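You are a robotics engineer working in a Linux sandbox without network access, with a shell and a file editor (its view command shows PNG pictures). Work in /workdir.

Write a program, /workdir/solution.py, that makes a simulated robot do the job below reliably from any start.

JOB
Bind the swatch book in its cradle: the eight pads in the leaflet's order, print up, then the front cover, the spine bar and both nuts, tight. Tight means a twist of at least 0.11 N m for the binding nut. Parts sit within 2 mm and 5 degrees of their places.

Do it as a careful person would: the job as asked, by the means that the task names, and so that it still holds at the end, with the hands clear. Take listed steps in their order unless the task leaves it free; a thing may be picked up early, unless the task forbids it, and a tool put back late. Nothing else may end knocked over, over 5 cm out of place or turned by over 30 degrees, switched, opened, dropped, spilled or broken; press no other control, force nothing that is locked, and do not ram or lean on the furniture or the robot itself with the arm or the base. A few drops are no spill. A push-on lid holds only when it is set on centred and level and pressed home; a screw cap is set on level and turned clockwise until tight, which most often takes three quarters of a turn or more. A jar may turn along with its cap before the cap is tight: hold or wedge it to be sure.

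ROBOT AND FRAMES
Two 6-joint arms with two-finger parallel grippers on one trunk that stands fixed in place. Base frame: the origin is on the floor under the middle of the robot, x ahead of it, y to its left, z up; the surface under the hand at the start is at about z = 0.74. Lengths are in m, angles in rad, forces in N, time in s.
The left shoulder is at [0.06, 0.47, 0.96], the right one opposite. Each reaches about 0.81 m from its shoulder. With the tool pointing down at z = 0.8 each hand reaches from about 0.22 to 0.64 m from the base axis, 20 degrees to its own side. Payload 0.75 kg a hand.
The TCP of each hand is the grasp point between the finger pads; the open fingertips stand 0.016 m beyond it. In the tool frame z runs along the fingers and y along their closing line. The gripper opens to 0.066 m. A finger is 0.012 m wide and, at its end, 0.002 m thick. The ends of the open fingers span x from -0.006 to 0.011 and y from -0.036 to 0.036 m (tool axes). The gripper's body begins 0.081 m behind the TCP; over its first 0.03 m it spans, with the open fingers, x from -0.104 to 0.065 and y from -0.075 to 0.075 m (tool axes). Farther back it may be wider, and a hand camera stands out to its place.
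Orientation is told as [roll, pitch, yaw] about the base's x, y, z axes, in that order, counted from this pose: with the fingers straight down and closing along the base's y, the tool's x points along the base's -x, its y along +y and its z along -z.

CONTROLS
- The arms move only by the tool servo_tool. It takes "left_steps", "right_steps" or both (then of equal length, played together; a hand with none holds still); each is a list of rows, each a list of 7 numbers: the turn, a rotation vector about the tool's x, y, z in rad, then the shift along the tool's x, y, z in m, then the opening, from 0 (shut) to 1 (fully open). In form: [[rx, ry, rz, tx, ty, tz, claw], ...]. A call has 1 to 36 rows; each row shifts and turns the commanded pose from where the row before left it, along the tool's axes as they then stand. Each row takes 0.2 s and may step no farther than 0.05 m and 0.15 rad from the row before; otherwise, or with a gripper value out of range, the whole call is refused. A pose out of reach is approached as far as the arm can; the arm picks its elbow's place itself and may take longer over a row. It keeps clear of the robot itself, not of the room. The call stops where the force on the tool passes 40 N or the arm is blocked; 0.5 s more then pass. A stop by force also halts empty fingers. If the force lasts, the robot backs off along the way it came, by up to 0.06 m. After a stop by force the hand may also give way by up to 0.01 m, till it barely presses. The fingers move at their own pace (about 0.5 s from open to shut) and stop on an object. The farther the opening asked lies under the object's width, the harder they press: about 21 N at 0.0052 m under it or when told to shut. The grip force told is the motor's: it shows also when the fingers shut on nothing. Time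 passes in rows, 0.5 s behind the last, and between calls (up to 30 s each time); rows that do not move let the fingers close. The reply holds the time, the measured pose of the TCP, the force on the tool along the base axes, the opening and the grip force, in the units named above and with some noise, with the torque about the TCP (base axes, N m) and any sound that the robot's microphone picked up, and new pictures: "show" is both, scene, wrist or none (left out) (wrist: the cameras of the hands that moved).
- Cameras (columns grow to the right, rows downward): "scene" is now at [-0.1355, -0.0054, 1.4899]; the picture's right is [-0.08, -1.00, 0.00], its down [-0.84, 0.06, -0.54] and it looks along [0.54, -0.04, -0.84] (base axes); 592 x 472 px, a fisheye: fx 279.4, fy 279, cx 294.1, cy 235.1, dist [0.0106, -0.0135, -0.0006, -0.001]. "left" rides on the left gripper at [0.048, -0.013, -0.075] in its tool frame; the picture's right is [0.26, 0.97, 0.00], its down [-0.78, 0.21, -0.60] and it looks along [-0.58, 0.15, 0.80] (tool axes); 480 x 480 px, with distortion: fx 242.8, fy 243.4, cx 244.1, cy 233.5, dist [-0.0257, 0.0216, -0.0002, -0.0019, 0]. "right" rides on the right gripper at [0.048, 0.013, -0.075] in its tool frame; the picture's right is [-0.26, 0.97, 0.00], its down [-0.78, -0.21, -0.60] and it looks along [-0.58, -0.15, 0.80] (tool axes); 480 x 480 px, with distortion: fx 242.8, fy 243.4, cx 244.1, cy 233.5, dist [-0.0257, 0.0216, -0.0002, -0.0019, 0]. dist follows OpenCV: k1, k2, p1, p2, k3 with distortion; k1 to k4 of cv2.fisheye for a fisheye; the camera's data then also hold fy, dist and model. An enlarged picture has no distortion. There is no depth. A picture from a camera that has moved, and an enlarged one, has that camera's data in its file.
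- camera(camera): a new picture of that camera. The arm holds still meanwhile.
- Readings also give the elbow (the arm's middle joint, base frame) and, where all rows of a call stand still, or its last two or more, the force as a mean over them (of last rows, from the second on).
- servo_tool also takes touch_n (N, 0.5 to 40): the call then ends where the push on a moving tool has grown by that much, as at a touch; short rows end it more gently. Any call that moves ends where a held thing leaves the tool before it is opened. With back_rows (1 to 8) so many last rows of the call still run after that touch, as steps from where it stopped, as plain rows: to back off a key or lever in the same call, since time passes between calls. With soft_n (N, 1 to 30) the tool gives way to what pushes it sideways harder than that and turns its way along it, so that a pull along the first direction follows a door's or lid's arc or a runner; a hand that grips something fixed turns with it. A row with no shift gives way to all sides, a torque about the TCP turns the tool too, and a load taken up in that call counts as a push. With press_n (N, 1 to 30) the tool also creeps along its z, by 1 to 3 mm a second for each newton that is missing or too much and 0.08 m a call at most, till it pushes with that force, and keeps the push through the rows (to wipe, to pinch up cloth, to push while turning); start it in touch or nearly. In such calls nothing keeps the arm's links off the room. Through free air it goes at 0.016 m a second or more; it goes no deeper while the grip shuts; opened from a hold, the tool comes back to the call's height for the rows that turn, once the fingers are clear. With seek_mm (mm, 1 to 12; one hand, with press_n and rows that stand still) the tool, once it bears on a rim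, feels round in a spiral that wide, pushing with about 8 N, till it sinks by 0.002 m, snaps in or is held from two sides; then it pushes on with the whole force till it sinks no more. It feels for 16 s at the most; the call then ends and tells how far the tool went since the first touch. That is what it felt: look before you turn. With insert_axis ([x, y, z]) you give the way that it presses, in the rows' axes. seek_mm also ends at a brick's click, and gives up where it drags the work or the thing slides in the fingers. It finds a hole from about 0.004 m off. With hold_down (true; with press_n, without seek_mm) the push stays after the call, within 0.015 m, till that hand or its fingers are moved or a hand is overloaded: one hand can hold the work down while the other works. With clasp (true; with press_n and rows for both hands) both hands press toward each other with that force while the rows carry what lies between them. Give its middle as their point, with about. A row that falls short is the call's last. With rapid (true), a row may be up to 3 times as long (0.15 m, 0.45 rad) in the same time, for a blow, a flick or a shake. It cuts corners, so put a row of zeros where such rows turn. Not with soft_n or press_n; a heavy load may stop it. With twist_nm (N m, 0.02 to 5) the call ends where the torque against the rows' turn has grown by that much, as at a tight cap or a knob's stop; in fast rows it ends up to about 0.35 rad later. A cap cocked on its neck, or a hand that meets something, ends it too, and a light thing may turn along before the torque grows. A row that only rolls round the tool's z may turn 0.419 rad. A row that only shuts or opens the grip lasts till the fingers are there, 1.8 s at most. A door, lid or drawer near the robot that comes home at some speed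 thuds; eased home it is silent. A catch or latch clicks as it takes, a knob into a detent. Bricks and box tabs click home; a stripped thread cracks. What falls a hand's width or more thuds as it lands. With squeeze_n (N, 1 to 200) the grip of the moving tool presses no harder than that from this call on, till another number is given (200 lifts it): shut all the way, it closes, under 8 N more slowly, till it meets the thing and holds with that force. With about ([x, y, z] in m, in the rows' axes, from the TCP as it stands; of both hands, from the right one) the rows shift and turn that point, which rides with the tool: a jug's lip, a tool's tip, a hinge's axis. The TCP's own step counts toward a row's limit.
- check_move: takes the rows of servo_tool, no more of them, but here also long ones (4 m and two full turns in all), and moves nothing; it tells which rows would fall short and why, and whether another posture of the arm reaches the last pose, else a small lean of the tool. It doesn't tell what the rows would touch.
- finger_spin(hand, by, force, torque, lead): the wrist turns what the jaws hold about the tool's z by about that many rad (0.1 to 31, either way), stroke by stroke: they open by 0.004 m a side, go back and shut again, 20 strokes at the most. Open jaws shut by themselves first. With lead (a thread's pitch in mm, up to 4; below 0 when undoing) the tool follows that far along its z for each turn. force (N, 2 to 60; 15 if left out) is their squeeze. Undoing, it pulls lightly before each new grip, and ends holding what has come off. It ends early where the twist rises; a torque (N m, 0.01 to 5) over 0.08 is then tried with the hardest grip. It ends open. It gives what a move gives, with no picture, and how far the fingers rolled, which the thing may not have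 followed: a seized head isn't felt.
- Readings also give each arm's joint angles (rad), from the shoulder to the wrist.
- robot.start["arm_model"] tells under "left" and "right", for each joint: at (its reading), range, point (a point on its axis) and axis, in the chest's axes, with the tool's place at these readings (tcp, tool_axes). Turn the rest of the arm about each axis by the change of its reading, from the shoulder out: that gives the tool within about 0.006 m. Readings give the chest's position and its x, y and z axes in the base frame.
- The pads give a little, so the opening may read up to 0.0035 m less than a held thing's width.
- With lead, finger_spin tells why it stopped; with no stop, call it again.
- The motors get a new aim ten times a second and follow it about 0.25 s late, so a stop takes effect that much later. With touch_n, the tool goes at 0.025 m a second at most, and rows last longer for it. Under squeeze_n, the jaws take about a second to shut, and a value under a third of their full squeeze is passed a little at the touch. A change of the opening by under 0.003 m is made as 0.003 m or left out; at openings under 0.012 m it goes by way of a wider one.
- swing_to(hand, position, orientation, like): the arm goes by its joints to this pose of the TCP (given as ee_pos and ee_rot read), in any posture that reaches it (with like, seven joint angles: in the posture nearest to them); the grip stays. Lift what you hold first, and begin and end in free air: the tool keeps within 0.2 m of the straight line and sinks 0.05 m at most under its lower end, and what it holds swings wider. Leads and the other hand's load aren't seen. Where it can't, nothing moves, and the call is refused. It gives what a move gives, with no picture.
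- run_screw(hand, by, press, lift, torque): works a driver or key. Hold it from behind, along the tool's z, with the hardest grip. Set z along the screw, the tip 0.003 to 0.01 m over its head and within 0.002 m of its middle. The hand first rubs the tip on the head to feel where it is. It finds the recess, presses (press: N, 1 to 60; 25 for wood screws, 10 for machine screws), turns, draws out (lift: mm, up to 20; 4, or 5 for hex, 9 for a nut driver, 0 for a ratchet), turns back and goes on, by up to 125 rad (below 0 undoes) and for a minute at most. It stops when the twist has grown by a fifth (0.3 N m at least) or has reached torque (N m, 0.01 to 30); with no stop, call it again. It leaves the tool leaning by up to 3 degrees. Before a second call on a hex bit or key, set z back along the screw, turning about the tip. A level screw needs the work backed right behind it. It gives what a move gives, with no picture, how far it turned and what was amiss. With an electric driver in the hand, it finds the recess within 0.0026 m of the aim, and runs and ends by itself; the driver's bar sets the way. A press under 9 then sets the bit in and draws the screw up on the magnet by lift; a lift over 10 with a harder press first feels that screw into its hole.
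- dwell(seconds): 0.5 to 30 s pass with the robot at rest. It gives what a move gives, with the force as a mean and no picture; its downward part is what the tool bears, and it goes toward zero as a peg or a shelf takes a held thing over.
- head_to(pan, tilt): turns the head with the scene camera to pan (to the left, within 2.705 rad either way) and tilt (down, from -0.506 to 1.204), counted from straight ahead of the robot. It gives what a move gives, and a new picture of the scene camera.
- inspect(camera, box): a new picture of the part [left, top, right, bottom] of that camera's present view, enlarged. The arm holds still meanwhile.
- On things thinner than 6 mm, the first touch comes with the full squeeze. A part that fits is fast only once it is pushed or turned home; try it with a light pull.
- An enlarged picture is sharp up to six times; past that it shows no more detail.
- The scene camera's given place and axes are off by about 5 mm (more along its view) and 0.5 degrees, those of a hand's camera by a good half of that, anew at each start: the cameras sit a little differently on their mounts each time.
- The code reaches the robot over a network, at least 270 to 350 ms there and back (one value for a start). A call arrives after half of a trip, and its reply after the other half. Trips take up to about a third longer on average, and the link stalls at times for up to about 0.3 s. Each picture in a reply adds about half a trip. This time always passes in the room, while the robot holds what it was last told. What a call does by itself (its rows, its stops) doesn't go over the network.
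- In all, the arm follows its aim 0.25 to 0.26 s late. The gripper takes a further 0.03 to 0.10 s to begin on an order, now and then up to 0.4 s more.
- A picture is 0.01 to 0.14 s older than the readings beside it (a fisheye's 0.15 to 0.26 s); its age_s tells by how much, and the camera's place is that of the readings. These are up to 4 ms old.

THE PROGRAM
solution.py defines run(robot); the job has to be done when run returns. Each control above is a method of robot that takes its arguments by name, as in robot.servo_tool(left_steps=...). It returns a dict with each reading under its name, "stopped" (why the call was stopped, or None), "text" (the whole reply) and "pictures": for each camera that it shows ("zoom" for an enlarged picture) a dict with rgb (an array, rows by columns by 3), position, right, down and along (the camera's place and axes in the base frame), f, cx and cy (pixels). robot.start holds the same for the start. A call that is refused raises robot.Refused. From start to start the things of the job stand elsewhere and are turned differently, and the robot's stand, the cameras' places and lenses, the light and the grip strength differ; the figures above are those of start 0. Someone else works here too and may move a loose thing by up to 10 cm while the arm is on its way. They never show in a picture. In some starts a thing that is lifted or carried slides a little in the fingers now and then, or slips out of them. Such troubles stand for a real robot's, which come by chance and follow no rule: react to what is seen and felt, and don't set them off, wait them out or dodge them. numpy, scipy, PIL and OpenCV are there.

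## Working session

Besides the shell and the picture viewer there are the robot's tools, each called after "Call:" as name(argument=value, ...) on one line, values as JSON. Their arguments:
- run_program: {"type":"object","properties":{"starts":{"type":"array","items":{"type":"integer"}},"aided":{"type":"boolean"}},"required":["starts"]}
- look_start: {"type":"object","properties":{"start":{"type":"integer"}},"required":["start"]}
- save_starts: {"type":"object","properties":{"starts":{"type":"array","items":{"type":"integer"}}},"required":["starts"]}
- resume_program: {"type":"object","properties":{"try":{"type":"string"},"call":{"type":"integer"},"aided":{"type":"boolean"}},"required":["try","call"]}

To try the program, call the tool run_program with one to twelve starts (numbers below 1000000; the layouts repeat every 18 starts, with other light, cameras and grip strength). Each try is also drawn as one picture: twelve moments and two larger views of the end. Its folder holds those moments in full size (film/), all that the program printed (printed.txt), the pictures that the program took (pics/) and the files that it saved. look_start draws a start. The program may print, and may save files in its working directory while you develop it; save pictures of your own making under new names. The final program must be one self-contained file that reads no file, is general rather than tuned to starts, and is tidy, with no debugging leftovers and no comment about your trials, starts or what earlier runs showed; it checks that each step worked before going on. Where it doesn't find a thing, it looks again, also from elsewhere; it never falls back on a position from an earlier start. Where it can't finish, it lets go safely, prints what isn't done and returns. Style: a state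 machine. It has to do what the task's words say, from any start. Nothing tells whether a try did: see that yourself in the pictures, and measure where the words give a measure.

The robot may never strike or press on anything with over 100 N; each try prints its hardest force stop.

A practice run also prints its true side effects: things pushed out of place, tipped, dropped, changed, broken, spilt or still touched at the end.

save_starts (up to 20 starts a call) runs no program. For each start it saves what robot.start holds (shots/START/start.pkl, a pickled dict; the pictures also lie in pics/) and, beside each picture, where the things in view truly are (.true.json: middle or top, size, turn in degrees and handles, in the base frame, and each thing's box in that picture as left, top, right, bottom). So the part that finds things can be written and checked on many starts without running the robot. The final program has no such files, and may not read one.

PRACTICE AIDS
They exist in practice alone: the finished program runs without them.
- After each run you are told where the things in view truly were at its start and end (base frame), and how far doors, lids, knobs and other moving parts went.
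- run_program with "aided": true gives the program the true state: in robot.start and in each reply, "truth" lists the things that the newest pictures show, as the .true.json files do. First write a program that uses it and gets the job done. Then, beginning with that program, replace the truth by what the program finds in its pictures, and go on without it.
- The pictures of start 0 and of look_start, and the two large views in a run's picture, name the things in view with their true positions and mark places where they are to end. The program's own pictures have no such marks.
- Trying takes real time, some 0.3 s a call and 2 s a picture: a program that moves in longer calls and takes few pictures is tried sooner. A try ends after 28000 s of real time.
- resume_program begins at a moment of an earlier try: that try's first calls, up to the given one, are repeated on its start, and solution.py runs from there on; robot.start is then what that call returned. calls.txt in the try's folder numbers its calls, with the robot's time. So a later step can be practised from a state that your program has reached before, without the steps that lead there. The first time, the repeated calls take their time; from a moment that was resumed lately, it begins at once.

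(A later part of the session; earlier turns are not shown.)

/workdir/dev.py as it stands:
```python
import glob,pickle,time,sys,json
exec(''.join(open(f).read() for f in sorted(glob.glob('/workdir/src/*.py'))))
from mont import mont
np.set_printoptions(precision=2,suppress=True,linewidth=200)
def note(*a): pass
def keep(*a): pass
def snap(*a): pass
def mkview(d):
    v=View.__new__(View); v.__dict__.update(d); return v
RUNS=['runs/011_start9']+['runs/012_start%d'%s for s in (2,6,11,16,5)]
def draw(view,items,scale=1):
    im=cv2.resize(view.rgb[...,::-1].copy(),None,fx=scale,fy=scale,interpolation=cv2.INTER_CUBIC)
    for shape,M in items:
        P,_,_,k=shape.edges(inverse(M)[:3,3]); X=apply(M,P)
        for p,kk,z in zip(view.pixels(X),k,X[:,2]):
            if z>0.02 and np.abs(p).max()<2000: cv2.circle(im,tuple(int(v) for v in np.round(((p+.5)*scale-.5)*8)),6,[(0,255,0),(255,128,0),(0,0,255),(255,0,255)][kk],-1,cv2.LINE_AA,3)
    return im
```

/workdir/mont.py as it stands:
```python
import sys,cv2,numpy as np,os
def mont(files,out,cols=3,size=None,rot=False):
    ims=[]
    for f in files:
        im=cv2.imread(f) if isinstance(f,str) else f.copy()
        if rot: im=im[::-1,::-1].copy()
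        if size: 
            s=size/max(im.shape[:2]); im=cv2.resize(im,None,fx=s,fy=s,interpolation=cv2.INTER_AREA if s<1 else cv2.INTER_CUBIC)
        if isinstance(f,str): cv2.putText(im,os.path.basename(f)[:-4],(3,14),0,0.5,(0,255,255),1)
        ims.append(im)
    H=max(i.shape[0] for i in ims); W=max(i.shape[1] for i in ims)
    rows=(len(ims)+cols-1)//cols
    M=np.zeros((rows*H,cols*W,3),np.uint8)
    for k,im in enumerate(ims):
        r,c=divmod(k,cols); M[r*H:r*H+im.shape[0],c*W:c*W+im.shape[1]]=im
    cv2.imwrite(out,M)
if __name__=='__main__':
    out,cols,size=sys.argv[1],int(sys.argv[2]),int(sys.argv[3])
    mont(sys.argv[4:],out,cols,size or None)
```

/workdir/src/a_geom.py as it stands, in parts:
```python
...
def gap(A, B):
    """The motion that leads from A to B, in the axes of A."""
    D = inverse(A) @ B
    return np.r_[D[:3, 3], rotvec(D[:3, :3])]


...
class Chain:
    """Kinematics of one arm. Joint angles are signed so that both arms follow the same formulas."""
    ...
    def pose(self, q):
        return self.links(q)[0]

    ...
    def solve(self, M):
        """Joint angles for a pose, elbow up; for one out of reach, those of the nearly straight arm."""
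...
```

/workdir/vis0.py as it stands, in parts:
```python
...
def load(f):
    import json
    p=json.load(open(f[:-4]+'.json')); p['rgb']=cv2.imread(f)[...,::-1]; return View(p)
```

```bash
cd /workdir; cat > an11.py <<'E'
from dev import *
log,cv=pickle.load(open(glob.glob('runs/017*/data.pkl')[0],'rb'))
ch=Chain.__new__(Chain); ch.__dict__.update(cv)
np.set_printoptions(precision=1,suppress=True,linewidth=200)
q0=ch.solve(log[0][1])
for tag,C,q,t in log:
    a=ch.solve(C)
    M=ch.pose(q)
    print('%-4s'%tag,'%6.1f'%t,'aim',(a-q0)*1e3,'q',(q-q0)*1e3,'err',gap(C,M)*1e3)
E
python3 an11.py
```

```text
z       6.9 aim [0. 0. 0. 0. 0. 0.] q [-3.5  1.1 -0.8  1.4  8.5 -1.2] err [-2.2  0.  -0.4  6.4 -3.2  2.5]
z.2     8.0 aim [ 0.1  0.5 -0.3 -0.  -0.2  0.1] q [-3.4  1.2 -1.2  1.5  8.1 -1.2] err [-2.   0.1 -0.7  6.  -2.8  2.3]
z.2     9.1 aim [ 0.3  0.9 -0.6 -0.  -0.4  0.1] q [-3.4  1.3 -1.4  1.7  7.7 -1.2] err [-1.9  0.1 -0.8  5.7 -2.4  2.4]
z.2    10.2 aim [ 0.4  1.4 -0.9 -0.  -0.6  0.2] q [-3.3  1.9 -2.8  1.5  8.  -1.2] err [-1.7  0.3 -1.1  5.3 -2.2  1.8]
z.2    11.2 aim [ 0.6  1.9 -1.2 -0.  -0.8  0.2] q [-3.2  2.4 -3.5  1.6  8.1 -1.2] err [-1.6  0.3 -1.2  5.4 -2.   1.7]
z.2    12.3 aim [ 0.7  2.3 -1.5 -0.1 -1.   0.3] q [-2.5  3.1 -4.4  1.9  6.9 -1.1] err [-1.2  0.3 -1.   4.7 -1.1  1.3]
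z.2    13.4 aim [ 0.9  2.8 -1.8 -0.1 -1.2  0.4] q [-2.3  3.8 -5.7  1.9  7.2 -1. ] err [-1.   0.3 -1.1  4.7 -1.   0.9]
z.2    14.5 aim [ 1.   3.3 -2.1 -0.1 -1.4  0.4] q [-2.1  3.9 -6.1  2.   6.8 -1. ] err [-0.8  0.4 -1.3  4.3 -0.5  0.7]
z.2    15.6 aim [ 1.1  3.7 -2.5 -0.1 -1.6  0.5] q [-1.9  4.6 -5.5  1.8  6.1 -1.1] err [-1.1  0.3 -0.9  4.6 -1.1  0.9]
z.2    16.6 aim [ 1.3  4.2 -2.8 -0.1 -1.8  0.6] q [-1.7  5.4 -6.9  1.7  6.3 -1. ] err [-0.9  0.4 -1.1  4.3 -0.8  0.6]
z.2    17.7 aim [ 1.4  4.7 -3.1 -0.1 -2.   0.6] q [-1.7  5.6 -7.4  2.   5.6 -1. ] err [-0.7  0.5 -1.3  3.6 -0.1  0.5]
z.2    18.8 aim [ 1.6  5.1 -3.4 -0.1 -2.2  0.7] q [-1.6  6.  -7.8  2.1  5.5 -1. ] err [-0.7  0.5 -1.3  3.7 -0.   0.5]
z.2    19.8 aim [ 1.7  5.6 -3.7 -0.1 -2.4  0.8] q [-1.6  6.2 -7.7  2.   5.5 -1. ] err [-0.8  0.5 -1.5  3.8 -0.1  0.6]
z.2    20.9 aim [ 1.8  6.1 -4.  -0.1 -2.6  0.8] q [-1.6  6.5 -7.5  2.   4.6 -1. ] err [-0.9  0.6 -1.4  3.4 -0.1  0.8]
z.2    22.0 aim [ 2.   6.5 -4.3 -0.2 -2.8  0.9] q [-1.5  6.7 -7.6  2.   4.4 -1. ] err [-0.9  0.6 -1.5  3.4 -0.1  0.7]
z.2    23.0 aim [ 2.1  7.  -4.7 -0.2 -3.   1. ] q [-1.5  7.1 -8.1  1.9  4.7 -1. ] err [-0.9  0.6 -1.6  3.6 -0.2  0.7]
z.2    24.1 aim [ 2.3  7.5 -5.  -0.2 -3.2  1. ] q [-1.4  8.2 -8.9  2.1  4.3 -1. ] err [-0.9  0.7 -1.4  3.5 -0.   0.7]
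z.2    25.2 aim [ 2.4  7.9 -5.3 -0.2 -3.4  1.1] q [-1.2  8.3 -9.   2.2  4.2 -1. ] err [-0.9  0.7 -1.6  3.5  0.1  0.6]
z.2    26.2 aim [ 2.6  8.4 -5.6 -0.2 -3.6  1.1] q [-1.2  8.4 -9.3  2.2  3.9 -1. ] err [-0.8  0.7 -1.8  3.2  0.3  0.6]
z.2    27.3 aim [ 2.7  8.9 -5.9 -0.2 -3.8  1.2] q [-1.1  8.6 -9.3  2.2  3.7 -1. ] err [-0.8  0.7 -1.8  3.2  0.4  0.6]
z.2    28.4 aim [ 2.8  9.3 -6.3 -0.2 -4.   1.3] q [ -1.   11.7 -11.3   2.3   4.1  -0.1] err [-1.3  0.8 -0.9  4.4 -0.4  1.8]
z.2    29.5 aim [ 3.   9.8 -6.6 -0.2 -4.2  1.3] q [ -0.8  12.3 -12.8   2.2   4.3   0. ] err [-1.1  0.9 -1.1  4.  -0.   1.4]
z.2    30.6 aim [ 3.1 10.3 -6.9 -0.2 -4.4  1.4] q [ -0.8  12.4 -13.1   2.3   4.1   0. ] err [-0.9  0.9 -1.3  3.7  0.3  1.4]
z.2    31.7 aim [ 3.3 10.8 -7.2 -0.3 -4.6  1.5] q [ -0.7  12.7 -13.9   1.8   1.6   0.1] err [-0.6  1.5 -1.5  1.1  1.4  1. ]
z.2    32.8 aim [ 3.4 11.2 -7.6 -0.3 -4.8  1.5] q [ -0.5  13.  -13.9   1.9   1.3   0.1] err [-0.6  1.4 -1.5  1.1  1.3  1. ]
z1     33.8 aim [ 4.1 13.6 -9.2 -0.3 -5.8  1.9] q [  0.5  14.1 -14.6   2.1   0.2   0.1] err [-0.3  1.2 -1.9  1.   1.9  0.3]
z1     34.9 aim [  4.8  16.  -10.9  -0.4  -6.7   2.2] q [  0.7  19.4 -14.5   2.    0.7  -0.1] err [-2.1  0.7 -0.   5.3 -1.6  2.1]
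z1     36.0 aim [  5.5  18.4 -12.5  -0.5  -7.7   2.6] q [  1.1  24.3 -22.6   2.1   0.7   1.8] err [-1.4  1.6 -0.4  3.2  0.4  2.4]
z1     37.1 aim [  6.2  20.8 -14.3  -0.5  -8.6   2.9] q [  2.3  25.2 -24.6   2.1   0.2   2.1] err [-0.6  1.5 -1.1  2.7  1.3  1.2]
z1     38.2 aim [  6.9  23.2 -16.   -0.6  -9.5   3.3] q [  2.7  25.8 -24.9   2.   -1.5   1.8] err [-0.4  1.6 -1.8  1.5  1.9  0.7]
z1     39.3 aim [  7.6  25.6 -17.8  -0.7 -10.4   3.7] q [  4.3  26.6 -24.4   1.9  -3.8   2. ] err [ 0.   1.1 -1.9  1.3  2.2 -0.1]
z1     40.3 aim [  8.3  28.1 -19.5  -0.7 -11.3   4. ] q [  5.1  32.5 -26.6   1.9  -4.1   4.1] err [-1.1  0.9 -0.2  3.9  0.1  2.9]
z1     41.4 aim [  9.   30.5 -21.3  -0.8 -12.2   4.4] q [  5.3  33.2 -28.    1.8  -3.7   4. ] err [-0.9  0.9 -1.1  3.9  0.3  2.3]
z1     42.5 aim [  9.7  33.  -23.2  -0.9 -13.1   4.8] q [  5.9  36.  -28.6   2.2  -4.3   4.1] err [-1.4  0.6 -0.6  5.4 -0.4  2.9]
z1     43.6 aim [ 10.4  35.5 -25.   -1.  -13.9   5.2] q [  6.3  36.1 -28.5   2.1  -6.1   3.8] err [-1.1  0.7 -1.5  4.1  0.2  2.3]
z1     44.6 aim [ 11.1  38.  -26.9  -1.1 -14.8   5.6] q [  7.   37.7 -29.5   1.8  -6.1   3.9] err [-1.2  0.5 -1.7  4.8 -0.3  1.9]
z1     45.7 aim [ 11.8  40.5 -28.8  -1.2 -15.6   6. ] q [  7.6  43.5 -34.8   1.9  -7.6   5.9] err [-1.4  1.  -0.8  4.1  0.1  3.6]
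z1     46.8 aim [ 12.5  43.  -30.8  -1.2 -16.4   6.4] q [  7.8  45.4 -36.2   2.   -8.    5.9] err [-1.5  1.1 -1.1  4.4  0.1  3.7]
z1     47.9 aim [ 13.2  45.5 -32.7  -1.3 -17.2   6.8] q [  8.4  46.2 -37.1   1.8  -8.3   5.9] err [-1.3  1.  -1.8  4.2  0.2  3.1]
z1s    49.8 aim [ 13.9  48.  -34.7  -1.4 -18.    7.2] q [  9.2  48.1 -39.    1.9  -9.6   6. ] err [-1.   1.1 -2.1  3.5  1.   2.6]
z1s    51.7 aim [ 14.6  50.6 -36.7  -1.5 -18.8   7.6] q [  9.5  51.8 -39.5   2.2 -10.2   5.9] err [-1.9  0.8 -1.2  5.4 -0.4  3.5]
z1s    53.6 aim [ 15.3  53.1 -38.8  -1.6 -19.6   8.1] q [ 11.6  54.2 -40.3   1.9 -10.8   5.9] err [-1.7 -0.  -0.7  7.  -1.2  2.2]
z1s    55.5 aim [ 16.   55.7 -40.8  -1.7 -20.3   8.5] q [ 12.   53.9 -40.7   1.9 -15.3   6. ] err [-0.9  0.7 -1.8  2.9  1.3  1.7]
z1s    57.3 aim [ 16.7  58.3 -42.9  -1.8 -21.1   9. ] q [ 12.4  57.9 -42.4   2.  -15.4   7. ] err [-1.6  0.5 -1.1  4.5  0.1  3.3]
z1s    59.2 aim [ 17.4  60.9 -45.1  -1.9 -21.8   9.4] q [ 12.9  64.2 -52.6   2.2 -15.2   7. ] err [-0.8  1.5 -1.1  2.4  2.5  1.4]
z1s    61.1 aim [ 18.1  63.5 -47.2  -2.1 -22.5   9.9] q [ 13.4  66.8 -53.9   1.9 -14.9   7. ] err [-1.3  1.3 -0.9  3.7  1.3  1.5]
z1s    62.9 aim [ 18.7  66.1 -49.4  -2.2 -23.2  10.3] q [ 13.5  71.5 -59.5   1.6 -16.4   9.1] err [-1.2  2.2 -0.8  1.7  2.4  2.9]
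z1s    64.8 aim [ 19.4  68.7 -51.6  -2.3 -23.9  10.8] q [ 14.2  72.6 -61.4   1.8 -15.9   8.9] err [-0.8  2.  -1.6  2.   2.8  2. ]
z1s    66.7 aim [ 20.1  71.4 -53.8  -2.4 -24.5  11.3] q [ 15.6  73.4 -62.7   1.8 -16.5   9.2] err [-0.1  1.6 -2.2  1.8  3.4  0.8]
r      67.9 aim [ 20.1  71.4 -53.8  -2.4 -24.5  31.3] q [ 17.1  75.8 -65.   -1.3 -13.7  34. ] err [-0.4  0.9 -1.1  3.8 -0.5  3.1]
r1     69.0 aim [ 20.1  71.4 -53.8  -2.4 -24.5  32.3] q [ 17.2  76.3 -66.4  -1.5 -13.4  34.1] err [-0.3  1.1 -1.1  3.3 -0.3  1.7]
r1     70.1 aim [ 20.1  71.4 -53.8  -2.4 -24.5  33.3] q [ 17.3  76.5 -66.4  -1.4 -13.6  34.1] err [-0.2  1.1 -1.   3.3 -0.3  0.6]
r1     71.2 aim [ 20.1  71.4 -53.8  -2.4 -24.5  34.3] q [ 17.3  78.  -68.4  -1.4 -13.1  34.9] err [-0.2  1.2 -0.8  3.5 -0.2  0.3]
r1     72.3 aim [ 20.1  71.4 -53.8  -2.4 -24.5  35.3] q [ 17.4  78.3 -69.2  -1.4 -13.   35. ] err [-0.1  1.3 -0.8  3.2  0.1 -0.9]
r1     73.3 aim [ 20.1  71.4 -53.8  -2.4 -24.5  36.3] q [ 17.4  78.7 -69.9  -1.5 -12.2  35. ] err [-0.1  1.2 -0.7  3.7 -0.2 -2.1]
r1     74.4 aim [ 20.1  71.4 -53.8  -2.4 -24.5  37.3] q [ 17.4  79.1 -70.   -3.4 -15.1  43.8] err [-0.3  1.8 -0.5  0.6 -0.4  5.1]
r1     75.5 aim [ 20.1  71.4 -53.8  -2.4 -24.5  38.3] q [ 17.5  79.5 -69.8  -3.4 -15.1  43.7] err [-0.4  1.8 -0.3  1.  -0.8  4.2]
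r1     76.6 aim [ 20.1  71.4 -53.8  -2.4 -24.5  39.3] q [ 17.5  79.7 -69.7  -3.4 -15.3  44. ] err [-0.5  1.8 -0.1  1.  -0.9  3.5]
r1     77.7 aim [ 20.1  71.4 -53.8  -2.4 -24.5  40.3] q [ 17.8  79.8 -69.8  -3.4 -15.4  44.1] err [-0.4  1.6 -0.   1.1 -0.8  2.4]
r1     78.8 aim [ 20.1  71.4 -53.8  -2.4 -24.5  41.3] q [ 18.2  80.  -69.9  -4.9 -15.6  44.2] err [-0.5  1.6  0.1  0.5 -2.   0.6]
r1     79.8 aim [ 20.1  71.4 -53.8  -2.4 -24.5  42.3] q [ 18.4  80.1 -69.8  -4.9 -15.6  44.2] err [-0.5  1.5  0.3  0.7 -2.  -0.5]
r1     80.9 aim [ 20.1  71.4 -53.8  -2.4 -24.5  43.3] q [ 18.3  80.3 -62.8  -4.8 -18.6  44. ] err [-2.3  1.   2.   2.9 -4.9  1.3]
r1     82.1 aim [ 20.1  71.4 -53.8  -2.4 -24.5  44.3] q [ 18.3  80.2 -62.   -4.7 -18.8  44.3] err [-2.5  0.8  2.2  3.3 -5.2  0.8]
r1     83.2 aim [ 20.1  71.4 -53.8  -2.4 -24.5  45.3] q [ 18.4  80.4 -61.8  -4.7 -18.7  44.3] err [-2.6  0.7  2.4  3.6 -5.5 -0.2]
j0     84.2 aim [ 21.6  71.4 -54.   -2.4 -24.4  45.3] q [ 19.   80.5 -61.6  -4.9 -20.5  44. ] err [-2.9  1.4  2.3  1.8 -5.   0.5]
j0     85.3 aim [ 23.2  71.5 -54.2  -2.5 -24.4  45.4] q [ 19.8  80.8 -61.8  -4.8 -20.8  44.1] err [-3.2  1.8  2.2  1.4 -4.8  1.3]
j0     86.4 aim [ 24.6  71.2 -53.6  -2.4 -24.6  45.1] q [ 21.7  80.7 -61.4  -5.  -20.3  46.1] err [-3.1  1.5  2.4  2.  -5.3  3. ]
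j0     87.5 aim [ 26.1  71.5 -53.9  -2.4 -24.5  45.2] q [ 22.9  80.6 -61.2  -5.1 -20.3  46.3] err [-3.3  1.6  2.2  1.9 -5.4  3.4]
j0     88.5 aim [ 27.6  71.4 -53.9  -2.5 -24.5  45.4] q [ 25.5  80.1 -59.8  -5.  -22.4  47.9] err [-2.9  1.3  2.6  1.4 -4.9  4.4]
j0     89.6 aim [ 29.2  71.6 -54.2  -2.5 -24.4  45.5] q [ 27.4  80.6 -54.4  -5.1 -27.3  48.9] err [-4.1  1.   4.2  1.2 -6.   7.4]
j0     90.7 aim [ 30.6  71.3 -53.6  -2.4 -24.6  45.2] q [ 28.3  80.2 -52.4  -1.  -25.   43.9] err [-4.3  0.2  4.4  5.9 -5.2  5.3]
j0     91.7 aim [ 32.1  71.2 -53.6  -2.4 -24.6  45.3] q [ 28.4  80.2 -52.5  -1.  -25.1  43.9] err [-4.8  0.9  4.1  5.  -5.   6.5]
j0     92.8 aim [ 30.6  71.3 -53.7  -2.4 -24.6  45.2] q [ 28.2  80.2 -52.4   0.6 -25.1  43.8] err [-4.1  0.1  4.4  6.5 -3.8  5.9]
j0     93.9 aim [ 29.1  71.4 -54.1  -2.5 -24.4  45.4] q [ 28.2  80.2 -52.4   0.7 -25.1  43.8] err [-3.6 -0.6  4.8  7.3 -3.7  4.7]
j0     95.0 aim [ 27.6  71.4 -53.9  -2.5 -24.5  45.4] q [ 28.3  79.9 -57.6  -3.2 -18.2  47.8] err [-2.6 -1.2  3.7  8.5 -7.   3.4]
j0     96.0 aim [ 26.1  71.5 -54.   -2.4 -24.5  45.3] q [ 28.2  79.5 -57.8  -3.2 -18.1  47.7] err [-1.9 -1.9  3.7  8.9 -6.7  1.9]
j0     97.1 aim [ 24.6  71.3 -53.6  -2.4 -24.6  45.2] q [ 28.1  79.6 -61.5  -3.5 -14.9  47.6] err [-0.6 -2.4  3.2  9.8 -6.3 -0.9]
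j0     98.2 aim [ 23.1  71.3 -53.5  -2.4 -24.8  45.1] q [ 25.9  80.1 -59.7   0.8 -22.5  45.9] err [-0.1 -1.6  3.8  6.6 -0.5  0.7]
j0     99.2 aim [ 21.6  71.4 -54.1  -2.4 -24.3  45.4] q [ 24.9  80.2 -59.5   1.  -22.1  45.7] err [-0.1 -1.9  4.   7.5 -0.7  0.3]
j0    100.3 aim [ 20.1  71.5 -54.   -2.4 -24.5  45.3] q [ 23.7  80.3 -59.2   1.1 -21.8  43.8] err [-0.1 -2.2  4.2  8.2 -1.  -1.6]
j1    101.4 aim [ 20.2  74.5 -54.1  -2.4 -24.5  45.4] q [ 23.   79.6 -58.2  -1.1 -20.6  51. ] err [ 0.2 -1.7  2.3  6.  -1.6  4.2]
j1    102.5 aim [ 20.1  77.4 -53.9  -2.5 -24.4  45.4] q [ 22.9  80.4 -59.4  -1.2 -20.2  51. ] err [ 1.3 -1.4  0.9  3.9  0.3  2.8]
j1    103.5 aim [ 20.1  80.1 -53.3  -2.4 -24.8  45.1] q [ 22.3  83.  -61.3   0.4 -17.8  50.8] err [ 1.9 -1.4  0.1  5.   1.7  2.8]
j1    104.6 aim [ 20.1  83.2 -53.4  -2.4 -24.8  45.2] q [ 22.2  83.2 -61.3   0.5 -18.1  48. ] err [ 2.9 -1.1 -1.5  2.8  3.7 -1. ]
j1    105.7 aim [ 20.2  86.3 -53.5  -2.4 -24.8  45.2] q [ 22.1  85.3 -62.    0.5 -22.9  44.1] err [ 3.9 -0.1 -2.1 -2.3  7.1 -5.3]
j1    106.8 aim [ 20.1  89.1 -53.4  -2.4 -24.7  45.2] q [ 21.7  95.5 -64.6  -5.1 -15.5  46. ] err [ 0.2 -0.6  1.   4.  -3.9 -3.5]
j1    107.9 aim [ 20.1  92.7 -54.4  -2.5 -24.2  45.4] q [ 21.6  96.2 -65.9  -5.2 -15.   49. ] err [ 1.3 -0.4 -0.6  2.  -1.9 -2. ]
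j1    109.1 aim [ 20.1  95.8 -54.5  -2.5 -24.2  45.5] q [ 21.8  97.2 -62.6  -5.  -22.4  49. ] err [ 2.   0.3 -0.9 -3.2  1.3 -1.6]
j1    110.3 aim [ 20.2  92.2 -53.5  -2.4 -24.7  45.3] q [ 21.4 101.1 -68.6  -5.1  -9.4  51.1] err [-0.4 -1.   1.2  8.1 -6.3  1.2]
j1    111.4 aim [ 20.1  89.2 -53.5  -2.4 -24.6  45.2] q [ 21.5 103.  -76.4  -6.   -8.5  51.1] err [-0.1 -0.2  2.   6.6 -5.6 -0.4]
j1    112.4 aim [ 20.1  86.1 -53.5  -2.4 -24.6  45.2] q [ 21.5 103.4 -75.9  -6.2 -10.3  51.1] err [-1.3 -0.2  3.9  7.6 -7.2  1.1]
j1    113.5 aim [ 20.1  83.4 -53.7  -2.4 -24.7  45.3] q [ 21.4 102.6 -66.8  -5.  -13.7  50.9] err [ -4.3  -1.3   7.1  12.6 -11.6   5.8]
j1    114.6 aim [ 20.1  80.3 -53.6  -2.4 -24.6  45.2] q [ 21.5 102.8 -68.1  -5.1 -13.1  51. ] err [ -5.2  -1.5   8.5  14.5 -13.2   6.6]
j1    115.7 aim [ 20.   77.3 -53.6  -2.4 -24.6  45.2] q [ 21.5 102.5 -68.5  -5.1 -11.3  50.7] err [ -6.3  -1.9   9.9  17.6 -15.7   7.3]
j1    116.7 aim [ 20.2  74.8 -54.6  -2.5 -24.3  45.5] q [ 21.5 102.3 -78.7  -5.   -4.3  52.9] err [ -5.   -1.7   8.8  18.6 -14.6   6.5]
j1    117.8 aim [ 20.1  71.8 -54.5  -2.5 -24.3  45.4] q [ 21.3 102.2 -62.4  -4.8 -22.1  49.2] err [ -9.2  -1.5  14.2  16.3 -17.2  10.7]
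j2    118.9 aim [ 20.1  71.6 -51.3  -2.5 -24.3  45.4] q [ 21.3 100.2 -57.8  -4.8 -18.1  49.3] err [ -9.3  -2.3  13.6  19.5 -19.   10.7]
j2    120.0 aim [ 20.1  71.4 -48.   -2.4 -24.4  45.4] q [ 21.3  99.3 -57.6  -4.9 -16.5  49.1] err [ -8.3  -2.   12.5  18.3 -17.6   8.8]
j2    121.1 aim [ 20.2  71.5 -45.   -2.4 -24.5  45.4] q [ 21.6  99.4 -57.8  -4.7 -18.8  49.1] err [ -7.   -1.2  11.8  14.5 -14.3   7.5]
j2    122.1 aim [ 20.1  71.4 -41.8  -2.4 -24.6  45.4] q [ 21.4  99.2 -57.8  -3.1 -18.5  47.9] err [ -5.8  -0.8  11.   13.3 -11.2   5.8]
j2    123.2 aim [ 20.1  71.2 -38.6  -2.4 -24.6  45.2] q [ 21.1  98.7 -52.5  -1.2 -19.9  44.1] err [ -6.   -0.9  11.2  14.1 -10.2   3.9]
j2    124.3 aim [ 20.2  71.3 -35.5  -2.4 -24.7  45.2] q [ 21.1  98.4 -41.8  -1.1 -25.2  46.1] err [ -7.6  -1.2  12.8  14.5 -11.9   8.8]
j2    125.4 aim [ 20.1  71.6 -33.2  -2.5 -24.3  45.3] q [ 20.8  97.5 -40.6   0.6 -25.4  47.8] err [-6.5 -0.9 11.9 13.3 -8.8 10.5]
j2    126.5 aim [ 20.1  71.4 -30.   -2.5 -24.4  45.3] q [ 20.6  96.8 -36.7   0.7 -25.2  44. ] err [-6.6 -0.9 11.7 13.5 -8.9  7. ]
j2    127.5 aim [ 20.1  71.6 -33.3  -2.5 -24.3  45.3] q [ 20.9  96.8 -37.4  -4.9 -21.1  46.2] err [ -8.5  -1.7  12.3  16.1 -16.9   7.4]
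j2    128.7 aim [ 20.2  71.3 -35.6  -2.4 -24.7  45.3] q [ 21.   96.  -57.5  -8.3  -8.7  52.8] err [ -4.9  -0.5   7.7  13.  -14.7   5.5]
j2    129.8 aim [ 20.1  71.3 -38.7  -2.4 -24.6  45.2] q [ 20.6  95.9 -57.5  -6.2  -8.7  51. ] err [ -5.6  -1.    8.4  15.7 -14.9   6.1]
j2    131.2 aim [ 20.1  71.4 -41.9  -2.4 -24.5  45.4] q [ 21.1  96.1 -50.   -6.5 -17.2  52.8] err [ -7.8  -1.6  11.1  15.7 -17.5  11.4]
j2    132.4 aim [ 20.2  71.6 -45.2  -2.5 -24.4  45.4] q [ 21.   95.8 -51.4  -6.2 -19.5  47.8] err [ -7.9  -1.5  11.3  14.8 -16.9   7.2]
j2    133.5 aim [ 20.1  71.6 -48.3  -2.5 -24.3  45.4] q [ 21.   95.2 -51.4  -6.2 -19.3  49. ] err [ -8.6  -2.   11.7  16.6 -18.4   9.4]
j2    134.6 aim [ 20.1  71.7 -51.5  -2.5 -24.2  45.4] q [ 20.8  93.9 -62.6  -6.2 -11.1  52.8] err [ -6.7  -1.9   9.   17.1 -16.9   9.6]
j2    135.7 aim [ 20.2  71.4 -53.9  -2.4 -24.6  45.4] q [ 20.7  94.8 -61.   -6.5 -18.   47.8] err [ -7.7  -1.4  10.6  14.7 -16.8   6.6]
j3    136.7 aim [ 20.1  71.5 -53.9  -0.9 -24.6  45.2] q [ 20.7  94.4 -61.2  -6.6 -18.1  47.8] err [ -7.8  -1.2  10.3  13.5 -17.7   5.9]
j3    137.8 aim [ 20.1  71.7 -54.2   0.6 -24.5  45.3] q [ 20.9  94.  -61.8  -6.3 -18.4  47.9] err [ -7.5  -1.   10.   12.1 -17.8   4.8]
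j3    138.9 aim [ 20.2  71.5 -54.1   2.1 -24.6  45.4] q [ 21.2  93.4 -61.6   2.  -18.   46. ] err [ -6.3  -1.8   9.8  15.6 -12.6   5.4]
j3    140.0 aim [ 20.1  71.8 -54.5   3.5 -24.3  45.4] q [ 21.2  92.7 -61.3   1.9 -18.3  46. ] err [ -6.3  -1.6   9.5  14.2 -13.3   4.7]
j3    141.1 aim [ 20.1  71.4 -53.6   5.2 -24.7  45.2] q [ 21.   92.3 -62.    2.1 -17.8  46. ] err [ -6.3  -1.3   9.1  13.2 -14.    3.9]
j3    142.1 aim [ 20.1  71.5 -53.8   6.6 -24.6  45.2] q [ 20.9  92.1 -62.2   1.9 -18.   46.1] err [ -6.4  -1.    8.9  12.  -14.9   3.1]
j3    143.2 aim [ 20.2  71.4 -53.7   8.1 -24.7  45.3] q [ 20.9  91.7 -62.2   1.9 -17.8  46.1] err [ -6.5  -0.8   8.7  11.1 -15.9   2.3]
j3    144.3 aim [ 20.1  71.5 -53.9   9.5 -24.6  45.3] q [ 21.1  91.9 -62.8   2.1 -18.5  46.1] err [ -6.5  -0.6   8.7   9.7 -16.3   1.5]
j3    145.3 aim [ 20.2  71.4 -53.7   8.1 -24.7  45.3] q [ 21.1  91.7 -62.9   2.1 -18.4  46.2] err [ -6.2  -0.7   8.5  10.3 -15.    2. ]
j3    146.4 aim [ 20.1  71.5 -53.8   6.6 -24.6  45.2] q [ 21.   91.4 -62.9   2.2 -18.2  44.2] err [ -5.8  -0.9   8.4  11.  -13.6   0.7]
j3    147.5 aim [ 20.1  71.4 -53.6   5.2 -24.7  45.2] q [ 20.5  91.9 -64.1   3.8 -17.7  44.1] err [ -5.4  -0.9   8.2  12.2 -11.1   2. ]
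j3    148.5 aim [ 20.1  71.8 -54.5   3.5 -24.3  45.4] q [ 20.6  90.8 -62.4   3.8 -18.5  44. ] err [-5.2 -1.1  8.1 12.6 -9.8  2.8]
j3    149.6 aim [ 20.2  71.5 -54.    2.1 -24.6  45.4] q [ 20.6  91.1 -63.9   3.6 -17.9  43.8] err [-4.7 -1.1  7.9 13.  -8.4  2.6]
j3    150.7 aim [ 20.1  71.7 -54.2   0.6 -24.5  45.3] q [ 20.8  91.  -64.3   3.6 -18.4  43.9] err [-4.1 -1.3  7.8 13.1 -6.7  2.9]
j3    151.8 aim [ 20.1  71.5 -53.9  -0.9 -24.6  45.2] q [ 20.7  90.6 -64.5   3.6 -18.5  43.9] err [-3.7 -1.3  7.6 13.4 -5.2  3.5]
j3    152.8 aim [ 20.2  71.4 -53.9  -2.4 -24.6  45.4] q [ 20.5  91.2 -66.4   3.6 -16.8  44. ] err [-3.4 -1.3  7.4 14.5 -4.1  3.8]
j4    154.0 aim [ 20.1  71.6 -54.1  -2.4 -23.   45.3] q [ 20.4  90.9 -66.7   0.8 -10.   44.2] err [-4.2 -1.9  7.1 17.2 -8.5  2.6]
j4    155.0 aim [ 20.1  71.3 -53.4  -2.3 -21.8  45.1] q [ 20.4  90.5 -66.9   0.8 -10.   44.1] err [-3.8 -1.5  6.8 15.5 -7.4  2.4]
j4    156.1 aim [ 20.1  71.7 -54.3  -2.5 -19.9  45.4] q [ 20.3  90.9 -68.2   0.7  -9.4  44.2] err [-3.6 -1.1  6.7 14.1 -6.4  2.1]
j4    157.2 aim [ 20.1  71.4 -53.6  -2.4 -18.7  45.2] q [ 20.5  90.9 -68.9   1.1  -9.9  45.9] err [-2.9 -0.8  6.6 12.2 -4.6  3.5]
j4    158.3 aim [ 20.1  71.8 -54.4  -2.4 -16.9  45.4] q [ 20.4  91.  -68.8   1.   -9.8  45.8] err [-3.  -0.5  6.6 11.  -4.1  3.6]
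j4    159.3 aim [ 20.1  71.5 -53.8  -2.3 -15.7  45.2] q [ 20.1  90.5 -61.5   0.9 -13.3  45.8] err [-4.5 -0.6  8.1 11.  -5.8  6.4]
j4    160.4 aim [ 20.1  71.6 -54.4  -2.5 -13.7  45.4] q [ 20.5  90.3 -67.9  -2.9  -1.7  49.1] err [ -4.1  -1.2   6.6  13.7 -10.    5.2]
j4    161.5 aim [ 20.1  71.2 -53.7  -2.4 -12.5  45.2] q [ 20.5  89.9 -68.6  -3.   -1.2  50.8] err [-3.6 -0.8  6.2 12.  -8.9  6.5]
j4    162.6 aim [ 20.1  71.6 -54.4  -2.5 -13.7  45.4] q [ 20.3  90.3 -69.5  -3.1  -1.2  50.8] err [-3.8 -0.9  6.2 12.9 -9.5  6.4]
j4    163.7 aim [ 20.1  71.2 -53.5  -2.3 -15.6  45.1] q [ 20.6  90.2 -76.8  -4.9   0.5  52.9] err [-2.  -0.2  4.4  9.9 -7.9  4.5]
j4    164.8 aim [ 20.1  71.5 -54.2  -2.4 -16.8  45.3] q [ 20.4  90.1 -77.9  -4.8   1.4  52.9] err [-2.  -0.4  4.  11.1 -8.3  4.3]
j4    165.9 aim [ 20.1  71.1 -53.4  -2.4 -18.7  45.2] q [ 20.3  90.  -78.7  -4.9   2.7  53. ] err [-2.1 -0.6  3.7 12.7 -9.2  4. ]
j4    166.9 aim [ 20.1  71.4 -54.   -2.5 -19.9  45.3] q [ 20.3  90.1 -55.8  -0.9 -22.3  47.8] err [-5.8 -0.8  9.4 10.1 -8.2  9.7]
j4    168.1 aim [ 20.1  71.  -53.2  -2.3 -21.7  45.1] q [ 20.3  90.  -55.8  -0.9 -22.3  47.8] err [-5.9 -1.   9.3 11.2 -8.9  9.7]
j4    169.1 aim [ 20.1  71.4 -53.9  -2.4 -22.9  45.3] q [ 20.3  89.8 -55.8  -1.  -22.3  47.7] err [-6.1 -1.3  9.2 12.4 -9.7  9.4]
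j4    170.2 aim [ 20.2  71.2 -53.7  -2.4 -24.6  45.3] q [ 20.3  89.  -55.   -0.9 -22.1  48. ] err [ -6.2  -1.6   9.   13.8 -10.5   9.7]
j5    171.3 aim [ 20.2  71.2 -53.7  -2.4 -24.6  46.8] q [ 20.4  88.8 -56.   -0.9 -20.9  47.8] err [ -5.9  -1.7   8.7  14.1 -10.4   7.5]
j5    172.3 aim [ 20.2  71.2 -53.7  -2.4 -24.6  48.3] q [ 20.5  89.1 -57.5  -1.  -20.5  47.9] err [ -5.6  -1.5   8.5  13.6 -10.    5.5]
j5    173.4 aim [ 20.2  71.2 -53.7  -2.4 -24.6  49.8] q [ 20.1  88.7 -57.4  -1.1 -20.3  47.9] err [ -5.7  -1.4   8.2  13.5 -10.    4.1]
j5    174.5 aim [ 20.2  71.2 -53.7  -2.4 -24.6  51.3] q [ 20.   88.4 -57.6  -0.8 -20.3  47.9] err [-5.5 -1.3  8.  13.1 -9.5  2.6]
j5    175.6 aim [ 20.2  71.2 -53.7  -2.4 -24.6  52.8] q [ 20.1  88.2 -57.7  -0.9 -20.5  47.9] err [-5.4 -1.3  7.9 12.8 -9.2  0.9]
j5    176.7 aim [ 20.2  71.2 -53.7  -2.4 -24.6  54.3] q [ 20.1  88.7 -61.3  -1.  -18.1  55.8] err [-4.8 -1.1  7.3 12.6 -8.7  6. ]
j5    177.7 aim [ 20.2  71.2 -53.7  -2.4 -24.6  55.8] q [ 20.   88.5 -61.5  -1.  -18.2  55.8] err [-4.7 -1.   7.1 12.3 -8.4  4.5]
j5    178.8 aim [ 20.2  71.2 -53.7  -2.4 -24.6  57.3] q [ 20.1  87.4 -64.5  -0.8 -15.3  58.1] err [-3.5 -1.   5.8 12.1 -7.1  3.6]
j5    179.9 aim [ 20.2  71.2 -53.7  -2.4 -24.6  55.8] q [ 20.2  88.  -66.3  -0.9 -14.8  57.8] err [-3.3 -0.8  5.7 11.8 -6.8  4.3]
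j5    180.9 aim [ 20.2  71.2 -53.7  -2.4 -24.6  54.3] q [ 20.1  88.  -66.4  -0.9 -14.9  57.8] err [-3.3 -0.8  5.7 11.5 -6.6  5.8]
j5    182.0 aim [ 20.2  71.2 -53.7  -2.4 -24.6  52.8] q [ 20.2  87.9 -66.6  -0.9 -15.   57.9] err [-3.1 -0.8  5.6 11.4 -6.4  7.2]
j5    183.1 aim [ 20.2  71.2 -53.7  -2.4 -24.6  51.3] q [ 20.2  87.6 -66.3  -0.9 -15.   57.9] err [-3.1 -0.8  5.5 11.3 -6.3  8.6]
j5    184.2 aim [ 20.2  71.2 -53.7  -2.4 -24.6  49.8] q [ 20.   88.1 -68.1  -3.  -17.8  57.9] err [-2.9  0.2  5.3  7.  -5.6  9. ]
j5    185.2 aim [ 20.2  71.2 -53.7  -2.4 -24.6  48.3] q [ 20.1  87.4 -66.   -3.  -19.9  56.2] err [-3.   0.2  5.5  6.2 -5.4  9.2]
j5    186.3 aim [ 20.2  71.2 -53.7  -2.4 -24.6  46.8] q [ 20.1  87.6 -66.   -2.9 -19.8  56.2] err [-3.   0.2  5.5  6.5 -5.4 10.8]
j5    187.3 aim [ 20.2  71.2 -53.7  -2.4 -24.6  45.3] q [ 20.1  87.  -64.6  -2.9 -20.1  56.1] err [-3.2  0.1  5.6  6.7 -5.8 12.6]
```

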